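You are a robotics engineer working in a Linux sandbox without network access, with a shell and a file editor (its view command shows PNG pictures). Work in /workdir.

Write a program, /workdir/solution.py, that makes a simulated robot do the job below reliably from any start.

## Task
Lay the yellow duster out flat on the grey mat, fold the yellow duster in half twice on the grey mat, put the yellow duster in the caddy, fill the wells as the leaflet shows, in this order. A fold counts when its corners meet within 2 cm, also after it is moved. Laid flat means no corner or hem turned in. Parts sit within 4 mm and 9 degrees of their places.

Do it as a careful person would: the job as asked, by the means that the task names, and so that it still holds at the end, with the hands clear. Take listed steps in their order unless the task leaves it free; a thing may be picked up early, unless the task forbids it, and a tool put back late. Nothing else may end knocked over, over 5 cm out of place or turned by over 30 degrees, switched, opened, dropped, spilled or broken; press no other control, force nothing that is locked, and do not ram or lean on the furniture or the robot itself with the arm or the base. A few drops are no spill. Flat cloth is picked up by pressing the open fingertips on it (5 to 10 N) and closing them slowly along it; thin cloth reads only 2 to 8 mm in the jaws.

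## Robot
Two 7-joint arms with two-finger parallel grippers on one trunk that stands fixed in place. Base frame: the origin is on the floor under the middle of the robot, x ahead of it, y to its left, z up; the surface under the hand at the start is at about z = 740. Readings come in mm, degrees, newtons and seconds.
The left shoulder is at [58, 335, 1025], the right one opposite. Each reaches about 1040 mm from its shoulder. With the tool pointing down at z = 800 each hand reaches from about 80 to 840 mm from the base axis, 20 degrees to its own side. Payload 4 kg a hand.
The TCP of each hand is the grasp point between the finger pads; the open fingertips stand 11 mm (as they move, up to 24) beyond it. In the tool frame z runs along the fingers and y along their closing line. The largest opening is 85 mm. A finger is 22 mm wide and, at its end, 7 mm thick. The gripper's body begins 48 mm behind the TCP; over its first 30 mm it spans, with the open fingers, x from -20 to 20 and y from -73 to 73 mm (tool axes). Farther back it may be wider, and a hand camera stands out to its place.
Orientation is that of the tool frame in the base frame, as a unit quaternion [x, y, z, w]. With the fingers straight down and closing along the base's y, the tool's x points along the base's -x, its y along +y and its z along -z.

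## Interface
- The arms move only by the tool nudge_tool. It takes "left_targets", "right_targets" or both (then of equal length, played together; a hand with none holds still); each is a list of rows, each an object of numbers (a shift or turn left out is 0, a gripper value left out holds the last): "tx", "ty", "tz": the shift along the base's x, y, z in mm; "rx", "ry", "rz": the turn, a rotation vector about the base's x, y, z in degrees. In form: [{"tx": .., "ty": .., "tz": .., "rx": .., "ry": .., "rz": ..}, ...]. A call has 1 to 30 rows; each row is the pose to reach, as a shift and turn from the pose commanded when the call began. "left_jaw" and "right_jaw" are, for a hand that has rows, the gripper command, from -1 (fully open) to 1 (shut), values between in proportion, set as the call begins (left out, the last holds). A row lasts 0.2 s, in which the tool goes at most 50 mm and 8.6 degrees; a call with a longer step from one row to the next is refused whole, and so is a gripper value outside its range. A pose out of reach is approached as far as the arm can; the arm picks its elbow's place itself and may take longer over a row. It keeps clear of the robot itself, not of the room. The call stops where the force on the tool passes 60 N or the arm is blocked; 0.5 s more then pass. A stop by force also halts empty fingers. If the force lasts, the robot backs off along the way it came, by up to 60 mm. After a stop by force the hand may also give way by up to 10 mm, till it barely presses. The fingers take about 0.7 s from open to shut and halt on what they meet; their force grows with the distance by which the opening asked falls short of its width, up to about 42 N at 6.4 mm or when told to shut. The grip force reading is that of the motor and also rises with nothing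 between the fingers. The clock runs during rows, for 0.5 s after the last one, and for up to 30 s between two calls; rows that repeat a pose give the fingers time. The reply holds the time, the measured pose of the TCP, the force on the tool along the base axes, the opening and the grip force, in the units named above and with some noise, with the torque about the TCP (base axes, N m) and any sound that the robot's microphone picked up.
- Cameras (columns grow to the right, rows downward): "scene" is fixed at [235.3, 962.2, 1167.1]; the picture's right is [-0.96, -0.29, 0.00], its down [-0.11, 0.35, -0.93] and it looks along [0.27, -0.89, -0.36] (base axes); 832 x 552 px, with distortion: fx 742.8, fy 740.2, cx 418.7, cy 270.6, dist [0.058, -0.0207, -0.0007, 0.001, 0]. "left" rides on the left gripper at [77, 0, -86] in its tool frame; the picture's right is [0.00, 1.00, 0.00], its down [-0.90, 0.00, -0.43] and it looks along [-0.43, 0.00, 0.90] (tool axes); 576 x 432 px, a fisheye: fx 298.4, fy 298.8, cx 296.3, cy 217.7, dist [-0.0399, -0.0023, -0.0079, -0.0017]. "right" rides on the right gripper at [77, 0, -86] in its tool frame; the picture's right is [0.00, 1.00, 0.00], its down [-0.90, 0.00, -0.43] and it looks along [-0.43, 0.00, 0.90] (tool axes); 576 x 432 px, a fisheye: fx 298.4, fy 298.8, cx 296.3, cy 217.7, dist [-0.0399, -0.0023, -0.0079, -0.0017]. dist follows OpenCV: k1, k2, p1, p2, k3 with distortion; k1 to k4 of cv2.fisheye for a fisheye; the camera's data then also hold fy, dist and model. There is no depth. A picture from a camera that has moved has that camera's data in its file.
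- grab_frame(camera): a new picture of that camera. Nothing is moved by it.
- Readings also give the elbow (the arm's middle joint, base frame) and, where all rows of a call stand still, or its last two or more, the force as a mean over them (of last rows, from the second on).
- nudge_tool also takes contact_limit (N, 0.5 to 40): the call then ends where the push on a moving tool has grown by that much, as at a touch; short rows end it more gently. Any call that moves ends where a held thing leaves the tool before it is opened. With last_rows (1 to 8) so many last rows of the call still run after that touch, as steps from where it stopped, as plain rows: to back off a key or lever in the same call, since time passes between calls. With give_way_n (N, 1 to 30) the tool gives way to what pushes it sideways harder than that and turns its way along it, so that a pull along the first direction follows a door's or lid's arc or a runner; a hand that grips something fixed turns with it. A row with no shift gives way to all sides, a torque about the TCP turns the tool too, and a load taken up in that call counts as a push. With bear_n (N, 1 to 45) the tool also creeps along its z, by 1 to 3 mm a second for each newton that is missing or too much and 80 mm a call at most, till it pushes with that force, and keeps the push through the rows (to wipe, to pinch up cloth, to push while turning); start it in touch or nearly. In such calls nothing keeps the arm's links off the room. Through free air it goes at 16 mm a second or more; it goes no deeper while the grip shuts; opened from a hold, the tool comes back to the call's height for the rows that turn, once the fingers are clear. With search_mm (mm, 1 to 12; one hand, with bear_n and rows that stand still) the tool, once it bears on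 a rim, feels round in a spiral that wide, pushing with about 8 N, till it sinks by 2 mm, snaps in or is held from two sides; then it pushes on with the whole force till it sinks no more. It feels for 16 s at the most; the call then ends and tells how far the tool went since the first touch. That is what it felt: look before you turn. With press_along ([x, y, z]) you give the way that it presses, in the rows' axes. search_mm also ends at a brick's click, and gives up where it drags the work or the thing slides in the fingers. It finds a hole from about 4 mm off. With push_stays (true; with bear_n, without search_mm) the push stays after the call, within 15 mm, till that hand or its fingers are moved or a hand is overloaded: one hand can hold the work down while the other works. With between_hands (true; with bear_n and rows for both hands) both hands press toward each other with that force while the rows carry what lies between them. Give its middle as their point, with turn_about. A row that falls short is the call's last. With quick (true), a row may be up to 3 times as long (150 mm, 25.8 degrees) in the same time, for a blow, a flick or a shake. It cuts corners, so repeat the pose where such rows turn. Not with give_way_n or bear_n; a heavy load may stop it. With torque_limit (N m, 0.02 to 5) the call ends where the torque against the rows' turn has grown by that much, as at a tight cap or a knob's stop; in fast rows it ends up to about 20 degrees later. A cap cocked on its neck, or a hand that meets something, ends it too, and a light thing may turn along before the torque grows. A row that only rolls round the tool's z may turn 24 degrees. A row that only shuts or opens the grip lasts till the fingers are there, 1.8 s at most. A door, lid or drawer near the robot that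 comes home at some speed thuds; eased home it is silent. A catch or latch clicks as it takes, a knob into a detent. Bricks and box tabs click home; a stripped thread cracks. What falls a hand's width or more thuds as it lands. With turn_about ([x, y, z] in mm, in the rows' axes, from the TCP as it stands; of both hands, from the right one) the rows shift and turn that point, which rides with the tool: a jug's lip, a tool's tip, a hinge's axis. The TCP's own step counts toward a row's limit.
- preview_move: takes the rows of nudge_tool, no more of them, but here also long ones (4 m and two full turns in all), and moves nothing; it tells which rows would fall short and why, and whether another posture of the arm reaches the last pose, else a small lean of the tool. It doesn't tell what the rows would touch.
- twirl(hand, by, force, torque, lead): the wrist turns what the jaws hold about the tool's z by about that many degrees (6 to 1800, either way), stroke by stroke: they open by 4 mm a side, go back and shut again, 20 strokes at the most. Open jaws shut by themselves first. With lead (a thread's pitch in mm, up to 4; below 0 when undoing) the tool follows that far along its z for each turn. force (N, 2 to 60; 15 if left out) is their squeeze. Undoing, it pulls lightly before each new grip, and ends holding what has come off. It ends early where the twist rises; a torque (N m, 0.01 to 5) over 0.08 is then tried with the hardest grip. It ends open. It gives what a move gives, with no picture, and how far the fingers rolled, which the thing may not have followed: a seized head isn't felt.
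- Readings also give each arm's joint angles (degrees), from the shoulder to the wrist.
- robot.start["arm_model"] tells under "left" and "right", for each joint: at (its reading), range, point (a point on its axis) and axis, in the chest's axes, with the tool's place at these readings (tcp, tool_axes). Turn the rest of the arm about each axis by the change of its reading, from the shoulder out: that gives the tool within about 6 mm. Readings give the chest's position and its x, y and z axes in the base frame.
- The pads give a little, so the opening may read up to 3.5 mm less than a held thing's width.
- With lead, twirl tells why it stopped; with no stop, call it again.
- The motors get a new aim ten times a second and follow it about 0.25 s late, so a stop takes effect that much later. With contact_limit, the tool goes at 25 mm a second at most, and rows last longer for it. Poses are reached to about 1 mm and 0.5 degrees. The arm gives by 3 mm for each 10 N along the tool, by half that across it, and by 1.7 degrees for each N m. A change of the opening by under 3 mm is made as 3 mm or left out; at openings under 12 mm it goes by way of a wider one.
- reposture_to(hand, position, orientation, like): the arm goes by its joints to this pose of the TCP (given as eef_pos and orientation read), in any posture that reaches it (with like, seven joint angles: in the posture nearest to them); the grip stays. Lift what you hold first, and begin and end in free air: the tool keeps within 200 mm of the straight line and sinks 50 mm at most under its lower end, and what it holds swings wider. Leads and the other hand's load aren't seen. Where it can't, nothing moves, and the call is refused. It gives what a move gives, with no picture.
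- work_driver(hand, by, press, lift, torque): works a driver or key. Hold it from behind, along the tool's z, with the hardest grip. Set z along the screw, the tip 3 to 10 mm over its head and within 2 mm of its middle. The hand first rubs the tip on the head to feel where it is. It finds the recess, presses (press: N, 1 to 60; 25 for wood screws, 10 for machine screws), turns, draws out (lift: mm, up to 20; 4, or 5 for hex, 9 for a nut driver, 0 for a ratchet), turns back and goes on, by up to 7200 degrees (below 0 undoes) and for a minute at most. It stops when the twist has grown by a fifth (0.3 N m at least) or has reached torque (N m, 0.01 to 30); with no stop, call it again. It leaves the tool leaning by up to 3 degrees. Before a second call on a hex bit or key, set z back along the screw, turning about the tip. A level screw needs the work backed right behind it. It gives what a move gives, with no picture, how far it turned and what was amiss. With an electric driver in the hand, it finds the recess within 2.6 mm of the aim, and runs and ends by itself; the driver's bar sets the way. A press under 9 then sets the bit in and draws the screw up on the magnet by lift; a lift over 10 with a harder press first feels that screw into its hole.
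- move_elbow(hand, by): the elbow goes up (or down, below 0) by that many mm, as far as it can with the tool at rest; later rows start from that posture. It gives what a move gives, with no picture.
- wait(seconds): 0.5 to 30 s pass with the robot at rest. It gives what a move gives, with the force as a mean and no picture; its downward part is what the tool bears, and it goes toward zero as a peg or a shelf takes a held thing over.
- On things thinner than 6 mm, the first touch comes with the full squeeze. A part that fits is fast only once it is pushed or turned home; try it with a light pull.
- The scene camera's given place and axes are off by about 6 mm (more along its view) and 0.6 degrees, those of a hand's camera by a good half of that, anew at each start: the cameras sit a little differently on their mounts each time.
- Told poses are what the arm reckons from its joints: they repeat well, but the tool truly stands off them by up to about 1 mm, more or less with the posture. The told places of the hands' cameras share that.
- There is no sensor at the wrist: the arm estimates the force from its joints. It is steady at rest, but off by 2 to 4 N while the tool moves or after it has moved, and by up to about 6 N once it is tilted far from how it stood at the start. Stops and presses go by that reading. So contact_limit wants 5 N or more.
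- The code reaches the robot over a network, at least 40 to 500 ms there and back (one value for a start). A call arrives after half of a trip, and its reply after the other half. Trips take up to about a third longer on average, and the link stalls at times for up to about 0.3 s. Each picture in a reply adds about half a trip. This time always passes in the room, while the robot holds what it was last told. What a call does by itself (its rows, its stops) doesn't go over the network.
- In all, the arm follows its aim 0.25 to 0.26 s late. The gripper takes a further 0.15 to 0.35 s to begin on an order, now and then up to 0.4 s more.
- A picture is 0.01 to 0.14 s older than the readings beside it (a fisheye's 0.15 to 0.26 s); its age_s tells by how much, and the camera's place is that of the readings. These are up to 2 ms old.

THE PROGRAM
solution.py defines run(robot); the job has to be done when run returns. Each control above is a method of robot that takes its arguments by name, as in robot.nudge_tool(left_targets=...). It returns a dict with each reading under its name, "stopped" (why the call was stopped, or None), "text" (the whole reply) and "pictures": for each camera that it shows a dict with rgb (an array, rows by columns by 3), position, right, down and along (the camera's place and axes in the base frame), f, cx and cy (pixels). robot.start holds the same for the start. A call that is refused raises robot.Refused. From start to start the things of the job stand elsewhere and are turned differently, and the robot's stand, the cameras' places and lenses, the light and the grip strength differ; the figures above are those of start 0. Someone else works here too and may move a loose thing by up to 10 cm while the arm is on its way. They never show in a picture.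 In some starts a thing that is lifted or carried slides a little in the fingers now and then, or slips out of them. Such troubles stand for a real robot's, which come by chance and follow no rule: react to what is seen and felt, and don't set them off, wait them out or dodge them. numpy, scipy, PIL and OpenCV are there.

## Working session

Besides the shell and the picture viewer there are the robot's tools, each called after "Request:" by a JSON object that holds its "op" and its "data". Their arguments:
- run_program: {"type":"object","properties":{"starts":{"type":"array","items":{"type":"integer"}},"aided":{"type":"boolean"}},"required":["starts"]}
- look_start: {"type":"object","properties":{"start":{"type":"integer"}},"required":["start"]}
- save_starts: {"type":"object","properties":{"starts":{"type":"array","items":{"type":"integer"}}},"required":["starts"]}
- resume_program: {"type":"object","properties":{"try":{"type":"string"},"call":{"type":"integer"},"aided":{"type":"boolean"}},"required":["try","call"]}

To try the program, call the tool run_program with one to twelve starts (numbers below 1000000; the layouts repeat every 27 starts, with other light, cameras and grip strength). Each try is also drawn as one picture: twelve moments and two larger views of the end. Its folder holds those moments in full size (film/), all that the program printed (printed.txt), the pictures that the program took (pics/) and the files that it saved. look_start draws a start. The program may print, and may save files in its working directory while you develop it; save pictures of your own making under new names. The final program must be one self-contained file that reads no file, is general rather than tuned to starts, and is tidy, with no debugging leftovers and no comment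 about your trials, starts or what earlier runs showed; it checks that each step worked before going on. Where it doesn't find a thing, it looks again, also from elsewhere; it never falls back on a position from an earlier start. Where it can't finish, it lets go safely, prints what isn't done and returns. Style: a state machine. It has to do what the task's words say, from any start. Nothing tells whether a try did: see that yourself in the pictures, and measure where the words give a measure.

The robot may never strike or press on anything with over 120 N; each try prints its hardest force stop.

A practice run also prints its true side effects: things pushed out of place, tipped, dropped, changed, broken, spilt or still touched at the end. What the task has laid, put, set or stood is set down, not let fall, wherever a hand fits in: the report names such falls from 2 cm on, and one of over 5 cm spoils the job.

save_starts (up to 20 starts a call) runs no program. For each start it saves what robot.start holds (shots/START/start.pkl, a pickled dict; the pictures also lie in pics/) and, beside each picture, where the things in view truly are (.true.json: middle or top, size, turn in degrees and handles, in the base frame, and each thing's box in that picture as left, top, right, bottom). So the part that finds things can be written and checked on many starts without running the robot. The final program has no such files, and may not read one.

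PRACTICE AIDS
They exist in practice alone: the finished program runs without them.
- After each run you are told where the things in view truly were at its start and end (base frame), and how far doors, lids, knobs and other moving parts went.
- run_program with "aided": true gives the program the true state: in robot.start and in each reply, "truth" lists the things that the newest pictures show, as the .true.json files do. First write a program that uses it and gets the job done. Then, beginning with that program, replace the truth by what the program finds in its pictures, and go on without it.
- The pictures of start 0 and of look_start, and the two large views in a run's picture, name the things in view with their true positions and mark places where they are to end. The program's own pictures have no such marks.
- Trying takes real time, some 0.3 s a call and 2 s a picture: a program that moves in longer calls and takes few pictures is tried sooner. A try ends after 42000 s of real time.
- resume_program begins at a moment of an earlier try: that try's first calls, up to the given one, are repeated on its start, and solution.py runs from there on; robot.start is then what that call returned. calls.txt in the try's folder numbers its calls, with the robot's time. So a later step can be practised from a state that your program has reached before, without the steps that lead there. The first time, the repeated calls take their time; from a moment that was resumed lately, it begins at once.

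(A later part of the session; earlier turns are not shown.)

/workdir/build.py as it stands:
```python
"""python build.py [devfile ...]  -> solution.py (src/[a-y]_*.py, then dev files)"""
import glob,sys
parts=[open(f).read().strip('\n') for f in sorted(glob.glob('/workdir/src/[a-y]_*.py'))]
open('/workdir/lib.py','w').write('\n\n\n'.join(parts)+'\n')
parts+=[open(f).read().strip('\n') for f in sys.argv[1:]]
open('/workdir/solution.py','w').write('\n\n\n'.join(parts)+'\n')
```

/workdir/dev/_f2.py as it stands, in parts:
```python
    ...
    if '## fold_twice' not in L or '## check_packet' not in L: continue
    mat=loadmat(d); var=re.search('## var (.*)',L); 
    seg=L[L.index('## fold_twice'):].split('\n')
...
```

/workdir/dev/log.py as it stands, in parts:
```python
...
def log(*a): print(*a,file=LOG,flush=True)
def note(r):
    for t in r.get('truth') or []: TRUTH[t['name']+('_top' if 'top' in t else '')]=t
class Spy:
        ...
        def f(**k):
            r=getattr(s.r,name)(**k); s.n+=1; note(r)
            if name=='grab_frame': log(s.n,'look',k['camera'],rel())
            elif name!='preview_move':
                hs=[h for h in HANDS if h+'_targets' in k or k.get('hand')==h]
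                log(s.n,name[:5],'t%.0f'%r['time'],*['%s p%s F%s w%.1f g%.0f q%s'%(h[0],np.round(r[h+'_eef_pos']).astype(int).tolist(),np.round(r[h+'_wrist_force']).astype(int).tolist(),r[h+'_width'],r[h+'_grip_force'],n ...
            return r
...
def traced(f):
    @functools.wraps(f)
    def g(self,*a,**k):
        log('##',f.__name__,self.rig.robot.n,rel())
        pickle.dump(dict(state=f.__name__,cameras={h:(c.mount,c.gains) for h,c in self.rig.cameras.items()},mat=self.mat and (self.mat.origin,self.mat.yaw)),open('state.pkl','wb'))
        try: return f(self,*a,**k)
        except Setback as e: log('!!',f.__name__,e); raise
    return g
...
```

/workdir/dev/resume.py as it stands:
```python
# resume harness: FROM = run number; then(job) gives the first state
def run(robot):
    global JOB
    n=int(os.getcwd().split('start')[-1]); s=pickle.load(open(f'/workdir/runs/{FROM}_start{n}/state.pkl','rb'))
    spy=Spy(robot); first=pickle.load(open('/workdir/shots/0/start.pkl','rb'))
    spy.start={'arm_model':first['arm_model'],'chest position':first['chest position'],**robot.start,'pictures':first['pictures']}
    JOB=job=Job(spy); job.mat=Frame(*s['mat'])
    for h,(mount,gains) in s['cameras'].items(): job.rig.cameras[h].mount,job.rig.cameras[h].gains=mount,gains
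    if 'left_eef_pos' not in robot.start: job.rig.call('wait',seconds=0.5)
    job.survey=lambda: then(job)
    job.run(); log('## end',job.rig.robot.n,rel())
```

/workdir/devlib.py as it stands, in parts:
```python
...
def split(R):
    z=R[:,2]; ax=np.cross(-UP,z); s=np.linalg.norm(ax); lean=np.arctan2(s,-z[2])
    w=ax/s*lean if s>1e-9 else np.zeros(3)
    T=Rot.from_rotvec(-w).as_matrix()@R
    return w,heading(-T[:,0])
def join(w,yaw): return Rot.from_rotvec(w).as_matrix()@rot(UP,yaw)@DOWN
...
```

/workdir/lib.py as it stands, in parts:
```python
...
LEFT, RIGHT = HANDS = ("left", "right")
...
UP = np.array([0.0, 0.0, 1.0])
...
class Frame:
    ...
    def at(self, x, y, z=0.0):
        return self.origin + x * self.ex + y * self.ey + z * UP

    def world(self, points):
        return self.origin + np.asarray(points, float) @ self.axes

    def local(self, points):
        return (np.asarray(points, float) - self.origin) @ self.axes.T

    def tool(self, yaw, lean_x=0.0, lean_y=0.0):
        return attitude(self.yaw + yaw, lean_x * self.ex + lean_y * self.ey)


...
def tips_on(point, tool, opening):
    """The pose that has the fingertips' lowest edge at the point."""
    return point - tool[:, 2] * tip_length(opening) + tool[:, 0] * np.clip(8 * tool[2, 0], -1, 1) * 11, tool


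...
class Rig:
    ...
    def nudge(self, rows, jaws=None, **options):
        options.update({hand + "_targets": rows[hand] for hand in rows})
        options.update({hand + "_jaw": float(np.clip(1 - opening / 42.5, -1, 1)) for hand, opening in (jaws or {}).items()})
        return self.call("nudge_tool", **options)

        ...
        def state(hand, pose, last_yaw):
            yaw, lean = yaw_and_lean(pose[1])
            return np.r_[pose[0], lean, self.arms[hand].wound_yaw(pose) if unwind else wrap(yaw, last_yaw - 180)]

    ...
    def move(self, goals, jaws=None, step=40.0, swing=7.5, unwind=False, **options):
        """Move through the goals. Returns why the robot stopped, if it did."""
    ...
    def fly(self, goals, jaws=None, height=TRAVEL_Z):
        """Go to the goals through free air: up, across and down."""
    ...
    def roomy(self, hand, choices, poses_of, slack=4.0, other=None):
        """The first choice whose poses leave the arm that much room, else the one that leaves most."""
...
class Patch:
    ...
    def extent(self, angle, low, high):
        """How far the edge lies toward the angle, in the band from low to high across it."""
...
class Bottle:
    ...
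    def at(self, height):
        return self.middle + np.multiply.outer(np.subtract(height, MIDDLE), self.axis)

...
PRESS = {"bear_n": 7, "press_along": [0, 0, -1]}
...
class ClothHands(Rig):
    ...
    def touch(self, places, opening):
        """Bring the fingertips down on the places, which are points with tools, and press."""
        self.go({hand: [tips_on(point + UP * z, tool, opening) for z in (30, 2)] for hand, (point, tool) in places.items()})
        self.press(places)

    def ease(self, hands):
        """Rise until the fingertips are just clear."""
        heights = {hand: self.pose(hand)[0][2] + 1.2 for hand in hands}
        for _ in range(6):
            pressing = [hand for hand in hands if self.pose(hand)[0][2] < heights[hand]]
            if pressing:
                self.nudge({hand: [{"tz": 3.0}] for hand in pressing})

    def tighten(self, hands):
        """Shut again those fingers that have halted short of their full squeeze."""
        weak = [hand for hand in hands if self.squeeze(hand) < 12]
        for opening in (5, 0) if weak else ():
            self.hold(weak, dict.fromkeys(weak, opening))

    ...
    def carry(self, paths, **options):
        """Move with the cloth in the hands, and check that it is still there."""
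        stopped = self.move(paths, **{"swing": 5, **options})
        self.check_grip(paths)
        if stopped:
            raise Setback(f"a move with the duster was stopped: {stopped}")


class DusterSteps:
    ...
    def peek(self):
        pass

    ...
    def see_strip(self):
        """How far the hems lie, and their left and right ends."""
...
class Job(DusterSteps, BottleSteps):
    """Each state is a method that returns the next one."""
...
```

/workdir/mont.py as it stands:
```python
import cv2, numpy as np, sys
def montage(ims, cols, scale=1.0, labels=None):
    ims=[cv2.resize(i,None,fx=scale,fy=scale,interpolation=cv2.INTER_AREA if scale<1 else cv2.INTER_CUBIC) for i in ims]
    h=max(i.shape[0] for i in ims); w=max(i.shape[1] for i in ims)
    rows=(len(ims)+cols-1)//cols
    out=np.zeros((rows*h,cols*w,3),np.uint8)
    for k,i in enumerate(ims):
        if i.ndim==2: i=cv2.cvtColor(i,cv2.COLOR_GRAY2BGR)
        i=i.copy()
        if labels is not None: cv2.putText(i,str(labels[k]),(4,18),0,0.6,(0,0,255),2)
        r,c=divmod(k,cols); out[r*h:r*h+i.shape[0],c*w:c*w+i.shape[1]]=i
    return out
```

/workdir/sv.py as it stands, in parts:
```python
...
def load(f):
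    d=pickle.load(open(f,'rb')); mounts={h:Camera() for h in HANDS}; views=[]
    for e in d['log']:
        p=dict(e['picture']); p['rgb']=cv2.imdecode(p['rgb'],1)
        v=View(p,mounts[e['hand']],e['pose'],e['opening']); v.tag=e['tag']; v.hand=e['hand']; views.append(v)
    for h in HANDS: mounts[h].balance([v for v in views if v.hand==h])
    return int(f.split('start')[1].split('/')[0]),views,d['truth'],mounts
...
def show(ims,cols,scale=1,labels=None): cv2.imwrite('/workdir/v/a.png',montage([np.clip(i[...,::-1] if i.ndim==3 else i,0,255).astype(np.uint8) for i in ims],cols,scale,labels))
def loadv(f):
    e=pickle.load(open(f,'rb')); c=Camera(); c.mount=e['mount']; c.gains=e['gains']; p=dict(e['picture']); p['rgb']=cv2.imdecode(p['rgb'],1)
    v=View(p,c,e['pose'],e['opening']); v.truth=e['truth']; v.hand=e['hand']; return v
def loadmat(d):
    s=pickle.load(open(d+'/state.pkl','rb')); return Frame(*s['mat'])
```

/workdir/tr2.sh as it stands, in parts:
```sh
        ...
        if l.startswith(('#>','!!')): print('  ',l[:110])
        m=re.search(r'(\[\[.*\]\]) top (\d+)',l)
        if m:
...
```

```bash
cd /workdir; python - <<E
from sv import *
v=loadv('runs/088_start351/view211l.pkl')
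print(v.truth['yellow duster']); print(v.truth['grey mat']); print(v.truth['caddy'])
E
cat runs/088_start351/printed.txt | tail -20; grep -n "MAT_HALF\|BAY_X\|CADDY_DEPTH" src/*.py | head -8
```

```text
{'name': 'yellow duster', 'centre': [467.0, 161.0, 751.0], 'corners': [[394.0, 213.0, 769.0], [400.0, 78.0, 749.0], [550.0, 94.0, 749.0], [538.0, 239.0, 758.0]], 'top_z': 778.0, 'own_corners': [[542.0, 94.0, 753.0], [540.0, 104.0, 747.0], [550.0, 94.0, 749.0], [536.0, 92.0, 752.0]], 'lies_open': 0.27}
{'name': 'grey mat', 'centre': [545.0, -169.0, 742.0], 'size': [360.0, 360.0, 4.0], 'yaw': -91.0, 'tilt': 0, 'foot_top_z': [740.0, 744.0]}
{'name': 'caddy', 'centre': [515.0, 159.0, 755.0], 'size': [206.0, 310.0, 30.0], 'yaw': -89.0, 'tilt': 0, 'foot_top_z': [740.0, 770.0]}
src/c_mat.py:3:MAT_HALF, MAT_SEEN_HALF, MAT_Z = 180.0, 179.3, TABLE_Z + 4
src/c_mat.py:55:        size = int(2 * MAT_HALF / cell) + 1
src/c_mat.py:69:    points = sides * MAT_HALF + np.cross(UP, sides) * np.tile(along, 4)[:, None]
src/c_mat.py:70:    points[sides @ mat.local(view.placed()[0]) > MAT_HALF, 2] = TABLE_Z - MAT_Z
src/f_caddy.py:3:CADDY_Z, CADDY_DEPTH = TABLE_Z + 30, 24.0
src/f_caddy.py:4:CADDY_HALF, BAY_X, BAY_HALF = (155.0, 103.0), -49.0, (100.0, 97.0)
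src/f_caddy.py:58:    lines = np.concatenate([rectangle(0, CADDY_HALF, 20), rectangle(BAY_X, BAY_HALF, 30), *rims])
src/h_cloth.py:24:        over = np.abs(points[..., :2]) - MAT_HALF
```

```bash
cd /workdir; grep -n "^##" runs/088_start351/log.txt | cut -c1-60; sed -n 108,132p runs/088_start351/calls.txt; sed -n '/## check_strip/,/## check_packet/p' runs/088_start351/log.txt | cut -c1-175 | head -48; for d in runs/088_*; do python - <<E
import pickle
s=pickle.load(open('$d/state.pkl','rb')); print('$d'[-3:],s['mat'][0].round(),round(s['mat'][1]))
E
done
```

```text
2:## var 0 -2 -2
3:## survey 0 [[389, -406, -3], [315, -113, -2], [20, -181, 
15:## find_duster 11 [[391, -404, -3], [315, -110, -2], [21,
18:## clear_corners 13 [[391, -404, -3], [315, -110, -2], [2
24:## find_duster 18 [[391, -402, -3], [310, -109, -2], [19,
27:## clear_corners 20 [[391, -402, -3], [310, -109, -2], [1
34:## find_duster 26 [[391, -399, -3], [302, -108, -2], [14,
37:## clear_corners 28 [[391, -399, -3], [302, -108, -2], [1
38:## lay_flat 28 [[391, -399, -3], [302, -108, -2], [14, -2
65:## check_flat 54 [[166, -106, 1], [148, 158, 1], [-131, 1
74:## stretch 61 [[166, -106, 1], [148, 158, 1], [-131, 186,
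81:## check_flat 67 [[156, -169, 1], [141, 130, 4], [-154, 1
90:## stretch 74 [[156, -169, 1], [141, 130, 4], [-154, 130,
96:## check_flat 79 [[157, -157, 1], [152, 143, 4], [-149, 1
105:## fold_once 86 [[157, -157, 1], [152, 143, 4], [-149, 1
131:## check_strip 110 [[1, -153, 3], [7, 147, 2], [-14, 154
145:## fold_twice 122 [[-7, -150, 4], [-4, 151, 4], [-14, 15
206:## check_packet 178 [[1, -46, 8], [8, -30, 1], [17, -43,
211:## stow 181 [[1, -46, 8], [8, -30, 1], [17, -43, 4], [0,
240:## check_stowed 209 [[-9, 264, 9], [-11, 274, 3], [-1, 2
243:## end 211 [[-9, 264, 9], [-11, 274, 3], [-1, 264, 5], [
108 191.7 s grab_frame
109 192.9 s nudge_tool
110 195.7 s nudge_tool
111 197.8 s nudge_tool
112 199.8 s nudge_tool
113 200.4 s grab_frame
114 201.7 s nudge_tool
115 202.1 s grab_frame
116 203.6 s nudge_tool
117 204.1 s grab_frame
118 207.1 s nudge_tool
119 208.1 s nudge_tool
120 209.2 s nudge_tool
121 210.4 s nudge_tool
122 211.5 s nudge_tool
123 213.8 s nudge_tool
124 216.0 s nudge_tool
125 216.4 s grab_frame
126 217.7 s nudge_tool
127 218.1 s grab_frame
128 219.6 s nudge_tool
129 220.1 s grab_frame
130 224.3 s nudge_tool
131 225.3 s nudge_tool
132 226.4 s nudge_tool
## check_strip 110 [[1, -153, 3], [7, 147, 2], [-14, 154, 1], [-2, -146, 2]] top 15 open 0.51
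111 nudge t198 r p[459, -458, 983] F[0, 0, 1] w21.8 g0 q[-29, 19, -15, 96, 6, 66, 61]  
112 nudge t200 l p[455, -151, 1026] F[0, 1, 0] w3.1 g0 q[48, 42, -6, 49, 4, 84, 37]  
113 look left [[1, -153, 3], [7, 147, 2], [-14, 154, 1], [-2, -146, 2]] top 15 open 0.51
114 nudge t202 l p[439, -186, 1024] F[1, 3, 1] w3.1 g0 q[51, 41, -6, 52, 5, 77, 34]  
115 look left [[1, -153, 3], [7, 147, 2], [-14, 154, 1], [-2, -146, 2]] top 15 open 0.51
116 nudge t204 l p[473, -105, 1024] F[-1, 3, 1] w3.1 g0 q[44, 43, -6, 47, 4, 90, 41]  
117 look left [[1, -153, 3], [7, 147, 2], [-14, 154, 1], [-2, -146, 2]] top 15 open 0.51
#> strip 152 -148 longer 4 shear -4
118 nudge t207 l p[485, -48, 811] F[-1, 3, 0] w0.0 g18 q[41, 48, 0, 78, 1, 54, 28] r p[480, -282, 812] F[0, 0, 1] w0.0 g17 q[-6, 36, -18, 109, 16, 38, 48]  
119 nudge t208 l p[485, -48, 773] F[0, 3, 1] w0.0 g18 q[41, 52, -1, 79, 1, 50, 28] r p[480, -282, 774] F[0, 0, 0] w0.0 g17 q[-4, 40, -16, 110, 19, 32, 47]  
120 nudge t209 l p[485, -48, 770] F[-1, 3, 6] w0.0 g18 q[41, 52, -1, 79, 1, 49, 28] r p[480, -282, 769] F[-2, 0, 10] w0.0 g17 q[-4, 40, -15, 111, 19, 31, 46]  
121 nudge t210 l p[475, -44, 770] F[2, 0, 6] w0.0 g18 q[42, 51, -1, 82, 1, 47, 27] r p[472, -277, 769] F[3, 0, 6] w0.0 g18 q[-3, 40, -14, 112, 19, 30, 45]  
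122 nudge t212 l p[474, -43, 817] F[-1, 2, 2] w0.0 g18 q[41, 46, -1, 80, 1, 53, 27] r p[468, -277, 817] F[0, 0, 0] w0.0 g17 q[-5, 34, -18, 111, 17, 38, 47]  
## fold_twice 122 [[-7, -150, 4], [-4, 151, 4], [-14, 154, 1], [-2, -146, 4]] top 17 open 0.51
123 nudge t214 r p[459, -458, 984] F[1, 0, 1] w0.0 g18 q[-29, 20, -15, 96, 5, 66, 62]  
124 nudge t216 l p[455, -151, 1026] F[-1, 2, 2] w3.9 g0 q[48, 42, -7, 48, 5, 85, 37]  
125 look left [[-7, -150, 4], [-4, 151, 4], [-14, 154, 1], [-2, -146, 4]] top 17 open 0.51
126 nudge t218 l p[440, -186, 1023] F[0, 3, 1] w3.9 g0 q[50, 41, -7, 52, 5, 77, 34]  
127 look left [[-7, -150, 4], [-4, 151, 4], [-14, 154, 1], [-2, -146, 4]] top 17 open 0.51
128 nudge t220 l p[472, -105, 1025] F[0, 1, 1] w3.9 g0 q[44, 43, -7, 48, 5, 90, 41]  
129 look left [[-7, -150, 4], [-4, 151, 4], [-14, 154, 1], [-2, -146, 4]] top 17 open 0.51
#> grips [-139.5    1.     3. ] [3.5 1.  1. ] 298
130 nudge t224 l p[406, -166, 820] F[1, 2, 3] w45.6 g0 q[44, 54, -24, 67, 22, 62, 112] r p[564, -170, 873] F[0, -1, 0] w45.6 g0 q[13, 50, -5, 64, -1, 82, -18]  
131 nudge t225 l p[405, -165, 770] F[0, 3, 2] w45.6 g0 q[44, 58, -23, 69, 23, 57, 111]  
132 nudge t226 l p[405, -166, 767] F[-2, 2, 3] w45.6 g0 q[44, 58, -23, 69, 23, 57, 111]  
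133 nudge t228 l p[405, -166, 767] F[-3, 3, 6] w46.0 g1 q[44, 58, -23, 69, 23, 57, 111]  
134 nudge t229 l p[405, -165, 768] F[-1, 3, 9] w41.3 g2 q[44, 58, -23, 69, 23, 57, 111]  
135 nudge t230 l p[406, -166, 768] F[0, 3, 7] w36.7 g1 q[44, 58, -23, 69, 23, 57, 112]  
136 nudge t231 l p[406, -166, 769] F[-2, 2, 8] w31.6 g2 q[44, 58, -23, 69, 23, 57, 111]  
137 nudge t232 l p[406, -166, 769] F[-2, 2, 8] w26.5 g2 q[44, 58, -23, 69, 23, 57, 112]  
138 nudge t233 l p[406, -166, 769] F[-1, 1, 7] w22.2 g2 q[44, 58, -23, 69, 23, 57, 111]  
139 nudge t234 l p[406, -165, 770] F[0, 2, 7] w17.2 g2 q[44, 58, -23, 69, 23, 57, 112]  
140 nudge t235 l p[406, -166, 770] F[0, 3, 7] w13.3 g2 q[44, 58, -23, 69, 23, 57, 111]  
141 nudge t237 l p[406, -165, 770] F[0, 3, 7] w9.0 g14 q[44, 58, -23, 69, 23, 57, 112]  
142 nudge t237 l p[406, -165, 770] F[1, 3, 3] w8.6 g13 q[44, 58, -23, 69, 23, 57, 112]  
143 nudge t238 l p[405, -165, 774] F[0, 1, 2] w5.5 g6 q[44, 58, -23, 69, 23, 57, 112]  
144 nudge t239 l p[405, -165, 773] F[0, 1, -1] w11.3 g2 q[44, 58, -23, 69, 23, 57, 112]  
145 nudge t245 l p[405, -165, 773] F[0, 1, -1] w5.9 g4 q[44, 58, -23, 69, 23, 57, 112]  
146 look right [[-18, -148, 4], [-27, 150, 4], [-17, 154, 1], [-13, -144, 4]] top 43 open 0.47
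#> skew 1.2 [ -18.  151.  -15. -145.] 5.9
#> hem [2. 1. 1.]
147 nudge t247 r p[543, -169, 770] F[0, -1, 1] w45.6 g0 q[13, 56, -4, 73, -1, 67, -17]  
148 nudge t248 r p[543, -169, 769] F[-2, -2, 8] w46.0 g0 q[13, 56, -4, 73, -1, 67, -17]  
149 nudge t249 r p[544, -167, 769] F[-2, 0, 6] w41.7 g1 q[13, 56, -5, 74, -1, 66, -17]  
150 nudge t250 r p[544, -166, 769] F[0, 1, 6] w37.4 g2 q[13, 56, -5, 73, -1, 66, -16]  
151 nudge t252 r p[544, -167, 770] F[-1, 0, 7] w32.4 g1 q[13, 56, -5, 74, -1, 66, -17]  
152 nudge t254 r p[544, -167, 770] F[-1, 2, 7] w27.3 g2 q[13, 56, -5, 73, -1, 66, -17]  
351 [ 545. -170.  744.] -1
352 [445.  -8. 744.] -4
353 [ 545. -110.  744.] 1
354 [488. -52. 744.] -2
355 [635. -37. 744.] 0
356 [532.  -7. 744.] 0
357 [ 542. -152.  744.] 3
358 [483. -51. 744.] -2
359 [632.  -5. 744.] -1
360 [ 587. -142.  744.] 0
361 [496. -66. 744.] 3
362 [ 596. -100.  744.] 4
```

```bash
cd /workdir; cat > dev/x2.py <<'E'
# experiment: second fold by the strip's end
INSET=30; OPEN2=46; STOP=0; DRIFT=1.0
def pinch2(self, places, opening, steps, drift):
    self.touch(places, opening)
    last=opening
    for gap in [*np.linspace(opening, 13, steps + 1)[1:], 0]:
        by=drift*(last-max(gap,2))/2; last=gap
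        self.nudge({h:[{"tx":by[0]*k,"ty":by[1]*k} for k in ((0,1) if gap else (0,0.5,1))] for h in places}, dict.fromkeys(places,gap), **PRESS)
    self.ease(places); self.tighten(places)
def fold_twice(self):
    hem,left,right=self.see_strip()
    rig,mat,patch=self.rig,self.mat,self.duster
    def sides(y): return {LEFT:3-patch.extent(180,y-20,y+20),RIGHT:patch.extent(0,y-20,y+20)-2}
    y=left-INSET; xs,goal=sides(y),sides(right+INSET)
    grips={h:np.array([xs[h],y,3 if h==LEFT else 1]) for h in HANDS}
    self.note("grips",grips[LEFT].round(1),grips[RIGHT].round(1),'goal',goal,round(left),round(right))
    tools={LEFT:mat.tool(0),RIGHT:rig.roomy(RIGHT,[mat.tool(180,-lean) for lean in (16,13,10,7)],lambda tool:[tips_on(mat.world(grips[RIGHT]),tool,OPEN2)],8)}
    rig.fly({h:tips_on(mat.world(grips[h])+UP*50,tools[h],OPEN2) for h in HANDS},dict.fromkeys(HANDS,OPEN2))
    self.peek()
    pinch2(rig,{h:(mat.world(grips[h]),tools[h]) for h in HANDS},OPEN2,7,-mat.ey*DRIFT)
    self.peek()
    flap=INSET+OPEN2/2; y0=y-DRIFT*OPEN2/2; y1=right+flap+STOP
    def path(*steps):
        return {h:[tips_on(mat.at(xs[h]+(goal[h]-xs[h])*np.clip((y0-v)/(y0-y1),0,1),v,z),tools[h],0) for v,z in steps] for h in HANDS}
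    rig.carry(path((y0-10,30)),step=10); self.peek()
    rig.carry(path((y0-45,62),((y0+y1)/2,75)),step=10); self.peek()
    rig.carry(path((y1+45,55),(y1+15,25),(y1,12)),step=10); self.peek()
    rig.move(path((y1-8,12)),dict.fromkeys(HANDS,24),step=4); self.peek()
    rig.move(path((y1-62,14),(y1-66,80)),step=10)
    return self.check_packet
Job.fold_twice=traced(fold_twice)
E
cat > dev/t2.py <<'E'
FROM='088'
def then(job):
    job.smoothings=1
    job.stow=lambda: None
    return job.fold_twice
E
python build.py dev/log.py dev/x2.py dev/resume.py dev/t2.py; grep "## fold_twice" runs/088*/log.txt | cut -c1-50
```

```text
runs/088_start351/log.txt:## fold_twice 122 [[-7, 
runs/088_start352/log.txt:## fold_twice 104 [[-5, 
runs/088_start353/log.txt:## fold_twice 113 [[0, -
runs/088_start354/log.txt:## fold_twice 107 [[-7, 
runs/088_start355/log.txt:## fold_twice 120 [[-27,
runs/088_start356/log.txt:## fold_twice 107 [[-4, 
runs/088_start357/log.txt:## fold_twice 106 [[-4, 
runs/088_start358/log.txt:## fold_twice 113 [[-1, 
runs/088_start359/log.txt:## fold_twice 128 [[-29,
runs/088_start360/log.txt:## fold_twice 108 [[-14,
runs/088_start361/log.txt:## fold_twice 106 [[-1, 
runs/088_start362/log.txt:## fold_twice 109 [[-18,
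```

Request:
{"op": "resume_program", "data": {"try": "088_start351", "call": 122, "aided": true}}

```text
start 351: the program ran to its end; ended at 268 s after 44 calls; force stops 0; side effects: none; picture: runs/089_start351/film.png
truly, at the start (base frame, mm): yellow duster middle [739.0, -464.0, 741.0], its own corners [[927.0, -582.0, 741.0], [858.0, -287.0, 742.0], [562.0, -350.0, 744.0], [630.0, -644.0, 738.0]], 100% lying open; grey mat top [545.0, -169.0, 744.0], turned -91.0 degrees; caddy top [466.0, 158.0, 746.0], turned -89.0 degrees; caddy middle [515.0, 159.0, 755.0], turned -89.0 degrees; silver paint bottle middle [384.0, 324.0, 783.0], turned 54.0 degrees; gold paint bottle middle [563.0, 388.0, 783.0], turned -92.0 degrees; black paint bottle middle [565.0, 322.0, 783.0], turned 179.0 degrees; white glue bottle middle [426.0, 380.0, 792.0], turned -155.0 degrees; red paint dauber middle [505.0, 299.0, 776.0], turned -138.0 degrees; blue paint dauber middle [513.0, 457.0, 751.0], turned 176.0 degrees; green paint dauber middle [411.0, 445.0, 770.0], turned -172.0 degrees; orange paint dauber middle [483.0, 378.0, 776.0], turned -108.0 degrees; grey mat middle [545.0, -169.0, 742.0], turned -91.0 degrees; bottle board middle [523.0, 361.0, 743.0], turned -93.0 degrees; caddy leaflet middle [871.0, 126.0, 873.0], turned -99.0 degrees
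truly, at the end (base frame, mm): yellow duster middle [469.0, -231.0, 750.0], its own corners [[544.0, -318.0, 748.0], [532.0, -251.0, 754.0], [450.0, -140.0, 745.0], [540.0, -317.0, 746.0]], 28% lying open; grey mat top [545.0, -169.0, 744.0], turned -91.0 degrees; caddy top [466.0, 158.0, 746.0], turned -89.0 degrees; caddy middle [515.0, 159.0, 755.0], turned -89.0 degrees; silver paint bottle middle [384.0, 324.0, 783.0], turned 54.0 degrees; gold paint bottle middle [563.0, 388.0, 783.0], turned -92.0 degrees; black paint bottle middle [565.0, 322.0, 783.0], turned 179.0 degrees; white glue bottle middle [426.0, 380.0, 792.0], turned -155.0 degrees; red paint dauber middle [505.0, 299.0, 776.0], turned -138.0 degrees; blue paint dauber middle [513.0, 457.0, 751.0], turned 176.0 degrees; green paint dauber middle [411.0, 445.0, 770.0], turned -172.0 degrees; orange paint dauber middle [483.0, 378.0, 776.0], turned -108.0 degrees; grey mat middle [545.0, -169.0, 742.0], turned -91.0 degrees
```

```bash
cd /workdir; cat > sh.sh <<'E'
#!/bin/bash
# sh.sh RUNDIR first count [cols] : montage of saved views
python - "$@" <<'P'
import sys
from sv import *
d=glob.glob('runs/'+sys.argv[1]+'*')[0]; fs=sorted(glob.glob(d+'/view*.pkl')); a=int(sys.argv[2]); n=int(sys.argv[3])
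fs=fs[a:a+n] if a>=0 or a+n<0 else fs[a:]
show([loadv(f).raw for f in fs],int(sys.argv[4]) if len(sys.argv)>4 else 4,float(sys.argv[5]) if len(sys.argv)>5 else 0.7,[f[-8:-4] for f in fs])
P
E
chmod +x sh.sh; grep -v "^[0-9]* nudge" runs/089_start351/log.txt | cut -c1-150; grep "nudge" runs/089_start351/log.txt | sed 's/ q\[[^]]*\]//g' | sed -n 5,24p; ./sh.sh 089 5 13
```

```text
/workdir/runs/089_start351
## fold_twice 0 [[-7, -150, 4], [-4, 151, 4], [-14, 154, 1], [-2, -146, 4]] top 17 open 0.51
3 look left [[-7, -150, 4], [-4, 151, 4], [-14, 154, 1], [-2, -146, 4]] top 17 open 0.51
5 look left [[-7, -150, 4], [-4, 151, 4], [-14, 154, 1], [-2, -146, 4]] top 17 open 0.51
7 look left [[-7, -150, 4], [-4, 151, 4], [-14, 154, 1], [-2, -146, 4]] top 17 open 0.51
#> grips [-141.5  123.     3. ] [ -7.5 123.    1. ] goal {'left': -143.49999999999997, 'right': -2.5} 153 -146
9 look left [[-7, -150, 4], [-4, 151, 4], [-14, 154, 1], [-2, -146, 4]] top 17 open 0.51
10 look right [[-7, -150, 4], [-4, 151, 4], [-14, 154, 1], [-2, -146, 4]] top 17 open 0.51
25 look left [[0, -148, 4], [-9, 114, 1], [-21, 148, 1], [-2, -147, 3]] top 25 open 0.48
26 look right [[0, -148, 4], [-9, 114, 1], [-21, 148, 1], [-2, -147, 3]] top 25 open 0.48
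28 look left [[0, -148, 4], [-8, 101, 20], [-26, 149, 3], [-2, -147, 3]] top 47 open 0.47
29 look right [[0, -148, 4], [-8, 101, 20], [-26, 149, 3], [-2, -147, 3]] top 47 open 0.47
31 look left [[0, -148, 4], [-7, 13, 64], [-88, 103, 1], [-2, -147, 3]] top 91 open 0.39
32 look right [[0, -148, 4], [-7, 13, 64], [-88, 103, 1], [-2, -147, 3]] top 91 open 0.39
34 look left [[2, -148, 4], [-8, -81, 3], [-89, 30, 1], [-2, -147, 2]] top 27 open 0.28
35 look right [[2, -148, 4], [-8, -81, 3], [-89, 30, 1], [-2, -147, 2]] top 27 open 0.28
37 look left [[2, -148, 4], [-10, -77, 4], [-90, 30, 1], [-2, -147, 2]] top 26 open 0.28
38 look right [[2, -148, 4], [-11, -73, 4], [-90, 30, 1], [-2, -147, 2]] top 26 open 0.28
## check_packet 40 [[2, -148, 4], [-11, -81, 10], [-96, 28, 1], [-2, -147, 2]] top 25 open 0.28
44 look left [[2, -148, 4], [-11, -81, 10], [-96, 28, 1], [-2, -147, 2]] top 25 open 0.28
#> packet [164. 168.] -3 0.248
## end 44 [[2, -148, 4], [-11, -81, 10], [-96, 28, 1], [-2, -147, 2]] top 25 open 0.28
8 nudge t225 l p[405, -44, 818] F[0, 3, 2] w45.6 g0 r p[536, -46, 819] F[0, 0, 0] w45.6 g0  
11 nudge t226 l p[407, -44, 771] F[0, 2, 1] w45.6 g0 r p[536, -47, 771] F[-1, 0, 0] w45.6 g0  
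12 nudge t228 l p[407, -44, 767] F[0, 2, 5] w46.0 g0 r p[536, -47, 768] F[-2, -1, 10] w46.0 g1  
13 nudge t229 l p[407, -45, 768] F[0, 5, 7] w41.7 g2 r p[536, -49, 769] F[0, 0, 7] w40.6 g1  
14 nudge t230 l p[408, -48, 769] F[-2, 5, 7] w36.3 g1 r p[536, -51, 770] F[0, 0, 7] w35.9 g1  
15 nudge t232 l p[408, -50, 769] F[0, 4, 8] w31.6 g2 r p[536, -54, 770] F[0, 0, 7] w31.2 g1  
16 nudge t233 l p[407, -52, 770] F[0, 5, 7] w27.3 g2 r p[536, -56, 771] F[0, 1, 7] w26.5 g1  
17 nudge t234 l p[407, -54, 770] F[0, 5, 6] w21.8 g1 r p[537, -58, 771] F[0, 1, 6] w21.4 g0  
18 nudge t236 l p[407, -57, 770] F[0, 6, 8] w17.9 g2 r p[536, -61, 771] F[-1, 0, 7] w16.4 g0  
19 nudge t237 l p[407, -58, 770] F[-2, 7, 8] w13.3 g2 r p[536, -64, 771] F[-1, 1, 6] w12.5 g0  
20 nudge t244 l p[407, -64, 770] F[-2, 6, 8] w2.0 g4 r p[536, -66, 771] F[1, 3, 6] w2.0 g22  
21 nudge t244 l p[406, -66, 770] F[-2, 1, 2] w2.0 g4 r p[535, -68, 771] F[1, 1, 2] w2.0 g22  
22 nudge t245 l p[406, -66, 774] F[-1, 2, 1] w2.0 g4 r p[534, -70, 772] F[1, -1, -1] w2.0 g22  
23 nudge t246 l p[406, -66, 774] F[-1, 2, 2] w4.3 g0  
24 nudge t248 l p[406, -66, 774] F[-1, 2, 1] w2.0 g22  
27 nudge t249 l p[406, -77, 798] F[0, 3, 1] w2.0 g22 r p[536, -80, 800] F[0, 1, -2] w2.0 g22  
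30 nudge t252 l p[404, -163, 843] F[2, 2, 3] w2.0 g22 r p[536, -166, 846] F[-4, 0, -2] w2.0 g22  
33 nudge t255 l p[402, -260, 782] F[5, 2, 1] w2.0 g22 r p[535, -263, 782] F[-5, 0, 0] w2.0 g22  
36 nudge t257 l p[396, -268, 779] F[0, 2, 1] w24.2 g0 r p[539, -271, 783] F[0, 0, -2] w24.2 g0  
39 nudge t259 l p[397, -320, 791] F[-1, 2, 0] w24.2 g0 r p[535, -326, 804] F[0, 0, -1] w24.2 g0  
```

View /workdir/v/a.png

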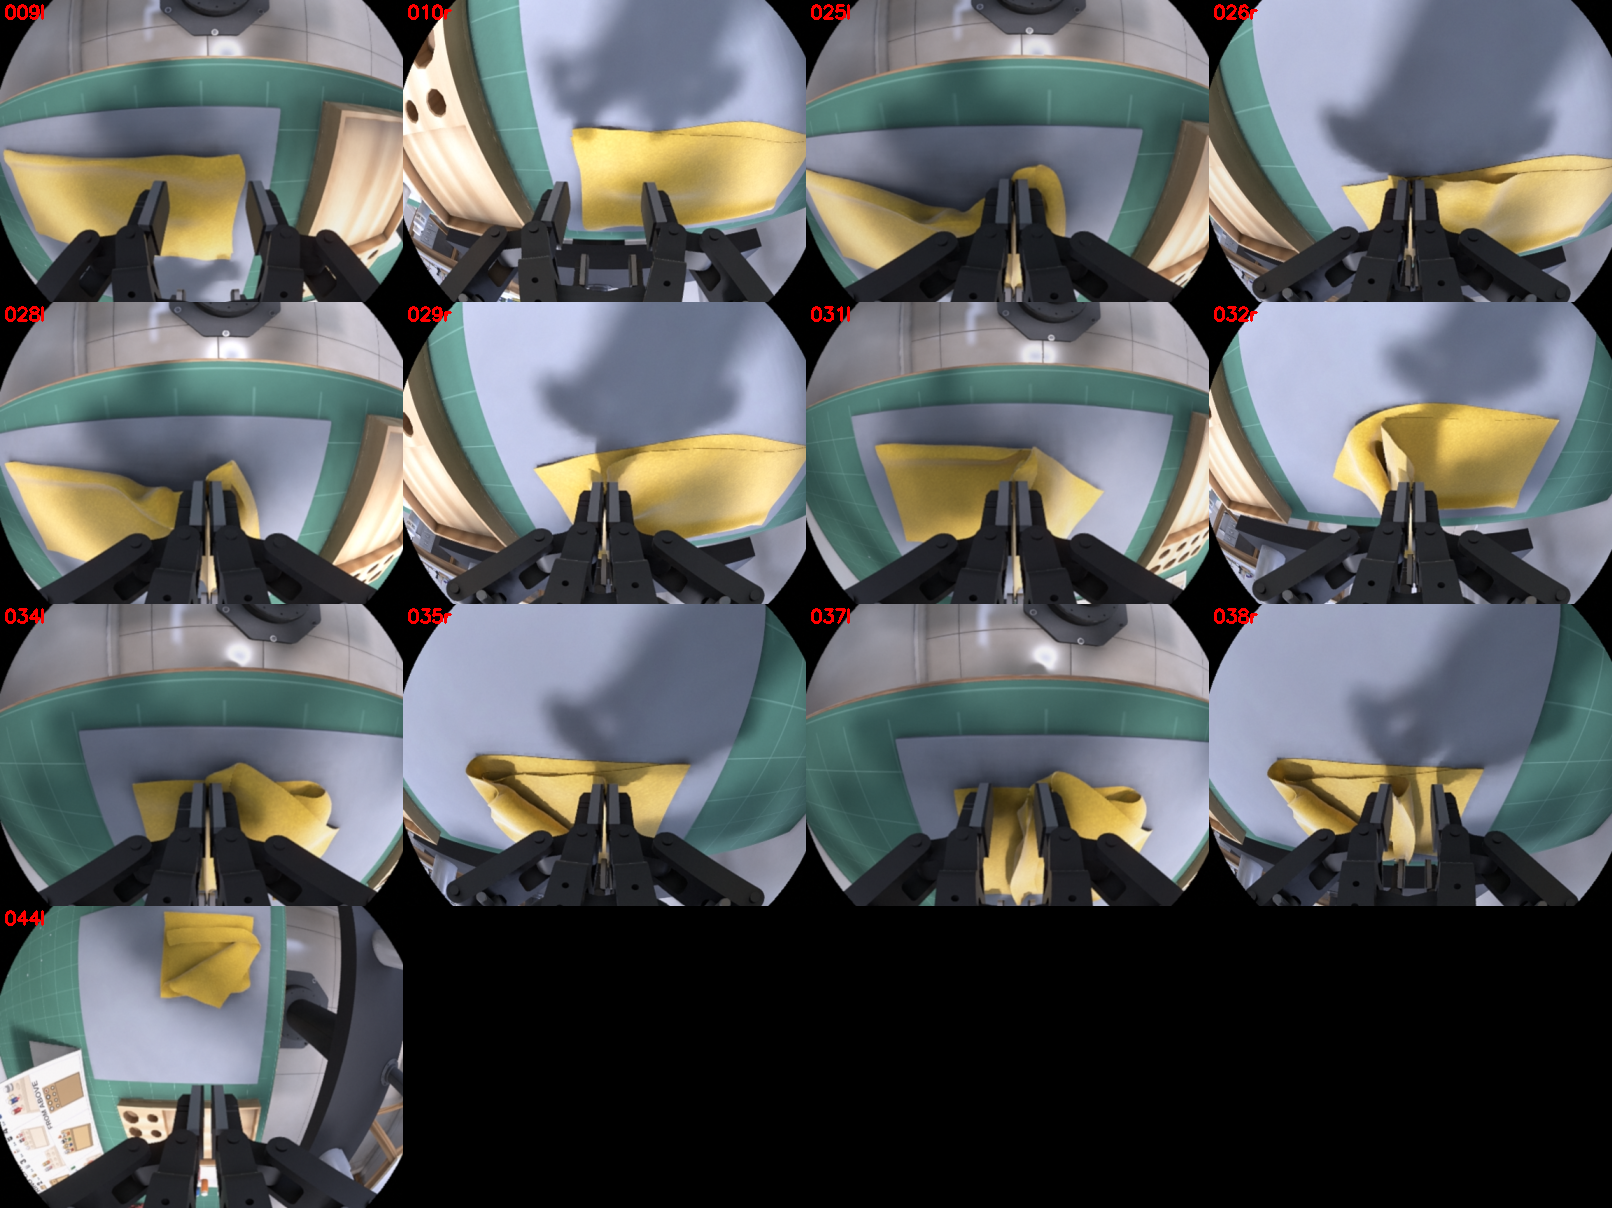

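```bash
cd /workdir; grep -n -A22 "def fold_twice" runs/083_start2*/solution.py | head -30 | cut -d- -f3- | cut -c1-200; tail -n 8 $(ls -d runs/083* | head -1)/solution.py | head -0; grep -h "^SEQ\|^Y_\|^VAR\|SEQ=" $(ls -d runs/083* | head -1)/solution.py; for r in 078 079 080 081 082 083; do bash tr2.sh $r fold_twice stow | awk '/^==/{if(l)print h,"|",g,"|",l; h=$0; l=""; g=""} /gaps/{if(g=="")g=$1 $2 $3} /  at /{l=$0} END{print h,"|",g,"|",l}' | sed "s/^==/$r/; s/at \[[^]]*\]//; s/  */ /g" | cut -c1-120; done
```

```text
runs/083_start271/solution.py:954:    def fold_twice(self):
        """Fold by the middles of the spine and the hems. There the lower hem stands out, and is pinched."""
        patch = self.duster
        far = patch.extent(0, -100, 100)
        y = (patch.extent(90, far - 30, far - 20) - patch.extent(270, far - 30, far - 20)) / 2 + 2
        grips = {LEFT: np.array([SPINE_INSET - patch.extent(180, y - 20, y + 20), y, 3]),
                 RIGHT: np.array([patch.extent(0, y - 20, y + 20) - HEM_INSET, y, 1])}
        self.note("grips", grips[LEFT].round(), grips[RIGHT].round())
        tools = {LEFT: self.mat.tool(0), RIGHT: self.mat.tool(180, -HEM_LEAN)}
        self.double(grips, tools, np.array([0, 1.0, 0]), np.clip(-self.mat.origin[1] - 130, -120, -40),
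                    [[RIGHT], [LEFT]] if SEQ == 1 else None, 78 if SEQ == 2 else PINCH)
        return self.check_packet

    def check_packet(self):
        self.duster = self.see_mat_top(-75, 30)
        return self.stow

    def stow(self):
        return (self.stow_by_corner, self.stow_by_fold)[STOW]()

    def stow_by_corner(self):
        rig, mat, bay, patch = self.rig, self.mat, self.bay, self.duster
        x, y, _ = patch.centre

runs/083_start272/solution.py:954:    def fold_twice(self):
        """Fold by the middles of the spine and the hems. There the lower hem stands out, and is pinched."""
        patch = self.duster
        far = patch.extent(0, -100, 100)
        y = (patch.extent(90, far - 30, far - 20) - patch.extent(270, far - 30, far - 20)) / 2 + 2
        grips = {LEFT: np.array([SPINE_INSET - patch.extent(180, y - 20, y + 20), y, 3]),
SEQ=K%3; HEM_LEAN=(18,11)[K//3%2]; STOW=K//6%2
078 190 0 0 0 | [13,-5]-[9,-1] | 43,-10,14 42,2,-6 -34,49,-4 -51,-42,-4 | max 102 top 43 w21.7/22.3
078 192 0 9 3 | [12,-17]-[15,-4] | 62,-2,1 54,0,0 -6,46,0 -112,-43,0 | max 178 top 33 w21.9/21.6
078 193 1 9 3 | [21,-16]-[18,-9] | 58,17,-1 54,25,-1 -8,22,-1 -105,-63,2 | max 181 top 31 w22.0/22.0
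078 196 0 9 3 | [13,-11]-[16,-8] | 60,10,0 38,22,0 -60,26,0 -38,-58,0 | max 119 top 47 w21.6/22.0
078 197 1 9 3 | [15,-12]-[27,-4] | 39,-31,1 43,-20,2 -49,105,-2 -32,-53,-2 | max 162 top 149 w2.1/2.1
079 207 25 6 0 10 | | 
080 208 0 9 9 3 | [-27,-21]-[3,-23] | -22,-13,-1 -20,19,-2 14,-15,3 26,9,-1 | max 52 top 35 w22.4/21.9
080 209 25 6 9 3 | [-22,-38]-[0,-28] | -9,-10,5 -32,2,-8 1,-8,-4 39,17,8 | max 74 top 40 w22.1/22.1
080 210 0 9 0 1 | [-23,-27]-[4,-22] | -17,-10,3 -30,27,-6 22,-10,0 26,-6,2 | max 65 top 28 w22.0/21.6
080 211 25 6 0 1 | [-18,-23]-[0,-21] | 14,14,-1 -57,23,-3 6,-36,1 36,0,2 | max 95 top 30 w21.5/21.5
080 212 0 9 5 6 | [-22,-15]-[-24,-6] | -35,-22,-1 -9,28,-1 34,2,2 9,-9,0 | max 73 top 27 w21.6/21.6
080 213 25 6 5 6 | [-25,-24]-[1,-20] | -33,-6,-1 -17,12,-1 32,-2,2 17,-4,-1 | max 65 top 30 w21.6/22.0
080 214 0 9 0 10 | [-25,-28]-[3,-21] | 2,9,2 -36,-1,-1 12,-22,-1 22,14,-1 | max 58 top 45 w22.0/22.0
080 215 25 6 0 10 | [2,-14]-[-1,-9] | 
081 217 3 9 3 | [1,-22]-[0,-25] | 57,-2,3 61,2,-1 -22,39,-1 -95,-38,-1 | max 161 top 43 w2.0/2.0
081 219 -3 9 3 | [3,-16]-[2,-9] | 26,3,2 47,14,-1 -7,31,-1 -65,-47,-1 | max 127 top 30 w22.3/22.0
081 223 3 5 5 | [6,-4]-[1,1] | 28,-5,0 47,2,0 -38,40,-1 -37,-36,0 | max 93 top 41 w21.6/22.4
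081 228 3 9 3 | [3,-13]-[3,-7] | -13,-11,0 12,28,-1 16,-6,2 -14,-10,-1 | max 46 top 34 w21.6/22.1
081 231 -3 9 3 | [6,-8]-[12,-10] | 49,-4,5 61,-1,-1 -27,44,-2 -83,-39,-1 | max 148 top 44 w1.7/2.0
081 233 -3 5 5 | [8,-9]-[4,-3] | 24,-4,4 39,6,-2 -9,30,-2 -54,-32,-2 | max 100 top 35 w22.4/21.6
081 239 -3 5 5 | [4,-17]-[5,-8] | 55,-5,2 63,1,0 -20,39,0 -98,-36,0 | max 165 top 44 w21.6/22.1
081 240 3 5 5 | [12,-9]-[6,-8] | 20,-12,0 42,9,-4 -35,22,-4 -28,-19,6 | max 78 top 43 w21.7/21.7
082 244 1 0 -3 2 | [4,-10]-[5,-4] | 58,3,-2 36,3,-2 -49,40,-2 -46,-46,5 | max 115 top 53 w22.0/22.0
082 250 1 18 2 2 | [5,-6]-[6,-2] | 10,-3,0 1,8,0 -10,-1,0 -2,-4,0 | max 20 top 26 w21.6/21.6
082 260 0 18 2 8 | [12,-8]-[4,-4] | 17,-4,0 -4,4,0 -7,2,0 -6,-2,1 | max 24 top 24 w22.0/22.4
082 267 1 18 2 8 | [1,-13]-[5,-11] | -22,-23,0 14,29,0 0,-1,0 8,-4,1 | max 63 top 36 w22.1/21.6
083 271 0 18 0 | [-2,-3]-[-10,0] | 0,-4,2 4,10,-4 -1,-3,0 -4,-4,2 | max 16 top 28 w21.9/21.6
083 272 1 11 1 | [-5,-15]-[5,-13] | 5,-13,2 -3,28,-1 -2,-6,-1 -1,-10,1 | max 41 top 24 w21.5/22.0
083 273 0 11 0 | [-7,-19]-[9,-14] | 5,-8,2 3,17,-2 -8,-4,0 -1,-5,0 | max 25 top 26 w21.6/21.6
083 275 2 11 1 | [-4,-11]-[-3,-5] | -10,-5,2 -2,5,-2 12,-3,0 -2,4,0 | max 22 top 35 w22.0/21.5
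083 276 2 18 1 | [-4,-3]-[-7,0] | 13,2,2 -39,26,-2 16,-19,-2 11,-8,1 | max 71 top 40 w22.1/22.1
083 279 0 11 1 | [-6,-21]-[-13,-24] | 38,-21,0 46,29,0 -42,48,0 -42,-57,0 | max 122 top 40 w22.4/22.0
083 282 1 11 0 | [-5,-12]-[-6,-4] | 6,-7,0 -8,7,0 -4,3,0 7,-3,0 | max 19 top 29 w22.1/21.6
083 287 2 11 0 | [-1,-10]-[-1,-7] | 4,-4,2 -8,10,-2 2,-4,0 2,-2,0 | max 18 top 46 w3.6/2.8
083 293 1 18 1 | [-6,-12]-[-5,-4] | 9,-4,1 -4,4,-2 -5,2,-1 1,-2,1 | max 15 top 24 w2.8/2.4
083 294 0 18 1 | [-5,-8]-[-8,-3] | -6,-7,4 10,9,-3 6,0,0 -10,-3,-1 | max 23 top 32 w21.6/22.4
```

```bash
cd /workdir; python - <<'E'
import glob,re,numpy as np
from sv import *
def arr(l): 
    m=re.search(r'(\[\[.*\]\]) top',l); return np.array(eval(m[1]),float) if m else None
for d in sorted(glob.glob('runs/08[38]_*')):
    L=open(d+'/log.txt').read()
    if '## fold_twice' not in L or '## check_packet' not in L: continue
    mat=loadmat(d); var=re.search('## var (.*)',L)[1]
    seg=L[L.index('## fold_twice'):L.index('## check_packet')].split('\n')
    before=arr(seg[0]); looks=[arr(l) for l in seg if ' look ' in l]
    fin=next(arr(l) for l in L[L.index('## check_packet'):].split('\n') if 'look left' in l)
    # finger places when pressing open
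    ys={}
    for l in seg:
        for h,p,w in re.findall(r'([lr]) p(\[.*?\]) F\[.*?\] w(\d+\.\d)',l):
            p=mat.local(eval(p))
            if p[2]<30 and 12<float(w)<20 and h not in ys: ys[h]=p[1]
    if len(ys)<2: continue
    mb=(before[2,1]+before[3,1])/2; mt=(before[0,1]+before[1,1])/2
    out=[]; last=before
    for q in looks:
        if q[:,1].max()-q[:,1].min()<200: break
        if abs(q-last).max()>2: out.append(' '.join('%d,%d'%tuple(r[:2]) for r in q-last)); last=q
    f=fin-fin[2]
    print(d[5:8],d[-3:],var,'hem-B %.0f hem-T %.0f spine-B %.0f'%(ys['r']-mb,ys['r']-mt,ys['l']-mb),'|',' | '.join(out[:2]),'|| eB %d eT %d  yB %d yT %d'%(f[3,0],f[0,0]-f[1,0],f[3,1],f[0,1]-f[1,1]))
E
```

```text
083 271 0 18 0 hem-B 6 hem-T 7 spine-B 3 | 5,22 7,-12 5,-16 5,23 || eB -3 eT -4  yB -1 yT -14
083 272 1 11 1 hem-B -9 hem-T 5 spine-B -6 | 5,21 8,-16 10,-18 5,16 || eB 1 eT 8  yB -4 yT -41
083 273 0 11 0 hem-B -11 hem-T 6 spine-B -9 | 13,25 8,-27 7,-21 6,13 || eB 7 eT 2  yB -1 yT -25
083 275 2 11 1 hem-B -6 hem-T 2 spine-B -3 | -3,29 -22,-29 -15,-13 0,29 || eB -14 eT -8  yB 7 yT -10
083 276 2 18 1 hem-B 2 hem-T 3 spine-B 2 | -3,33 -20,-40 -11,-8 -3,35 || eB -5 eT 52  yB 11 yT -24
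083 279 0 11 1 hem-B -12 hem-T 11 spine-B -9 | 1,12 14,-21 10,-23 5,11 || eB 0 eT -8  yB -105 yT -50
083 282 1 11 0 hem-B 2 hem-T 10 spine-B 1 | 15,23 -4,-15 -6,-15 5,12 || eB 11 eT 14  yB -6 yT -14
083 287 2 11 0 hem-B -0 hem-T 8 spine-B -2 | 7,37 -2,-29 -1,-32 11,34 || eB 2 eT 11  yB 2 yT -13
083 294 0 18 1 hem-B -3 hem-T 3 spine-B -1 | -2,15 3,-12 1,-11 -6,11 || eB -16 eT -16  yB -3 yT -16
088 351 0 -2 -2 hem-B 2 hem-T 5 spine-B -2 | -11,2 -23,-1 -3,0 -11,2 | 15,15 15,-14 11,-16 14,16 || eB -17 eT -7  yB -1 yT -16
088 352 1 -2 -2 hem-B -9 hem-T -1 spine-B -5 | 15,16 14,-18 16,-21 9,12 | -14,-2 -15,2 -6,1 -9,-2 || eB -15 eT -18  yB 0 yT -14
088 353 0 -2 -2 hem-B -6 hem-T -4 spine-B -3 | -14,9 -27,-1 -12,-2 -11,2 | 9,10 16,-17 8,-15 10,16 || eB -31 eT -36  yB 0 yT -27
088 354 1 -2 -5 hem-B -8 hem-T -2 spine-B -6 | 15,13 16,-22 14,-20 10,13 | -18,-2 -16,3 -5,-1 -12,-3 || eB -18 eT -13  yB 5 yT -4
088 355 0 -2 -2 hem-B 3 hem-T 10 spine-B -6 | -13,4 -22,-1 -14,1 -11,-2 | 15,16 12,-11 10,-15 11,15 || eB -16 eT -15  yB 0 yT -42
088 356 1 -2 -2 hem-B -6 hem-T -4 spine-B -1 | 15,15 14,-19 11,-14 11,15 | -13,-2 -20,1 -12,0 -11,-3 || eB -17 eT -23  yB 1 yT -13
088 357 0 -2 -2 hem-B -7 hem-T -5 spine-B -3 | -16,10 -6,-6 -5,-1 -15,3 | 6,-2 4,0 0,0 1,0 || eB -28 eT -27  yB 0 yT -39
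088 358 1 -2 -5 hem-B -2 hem-T -1 spine-B -7 | 13,12 17,-20 13,-16 7,12 | -14,2 -8,-4 -6,-2 -9,0 || eB -15 eT -28  yB 1 yT -10
088 359 0 -2 -2 hem-B 2 hem-T 6 spine-B -4 | -7,8 -9,-16 -6,-2 -9,0 | 10,10 9,-10 10,-16 11,18 || eB -1 eT -3  yB 0 yT -14
088 360 1 -2 -2 hem-B -9 hem-T -1 spine-B -5 | 16,16 16,-21 15,-22 12,14 | -13,-1 -16,5 -5,2 -7,-2 || eB -22 eT -9  yB -8 yT -17
088 361 0 -2 -2 hem-B 2 hem-T 7 spine-B -2 | -17,12 -18,-5 -9,-1 -11,2 | 4,-2 3,2 0,-1 0,0 || eB -16 eT 7  yB -22 yT -20
088 362 1 -2 -5 hem-B -11 hem-T -2 spine-B -10 | 15,16 18,-19 17,-21 9,12 | -12,0 -14,0 -12,2 -6,-3 || eB -29 eT -9  yB -7 yT -21
```

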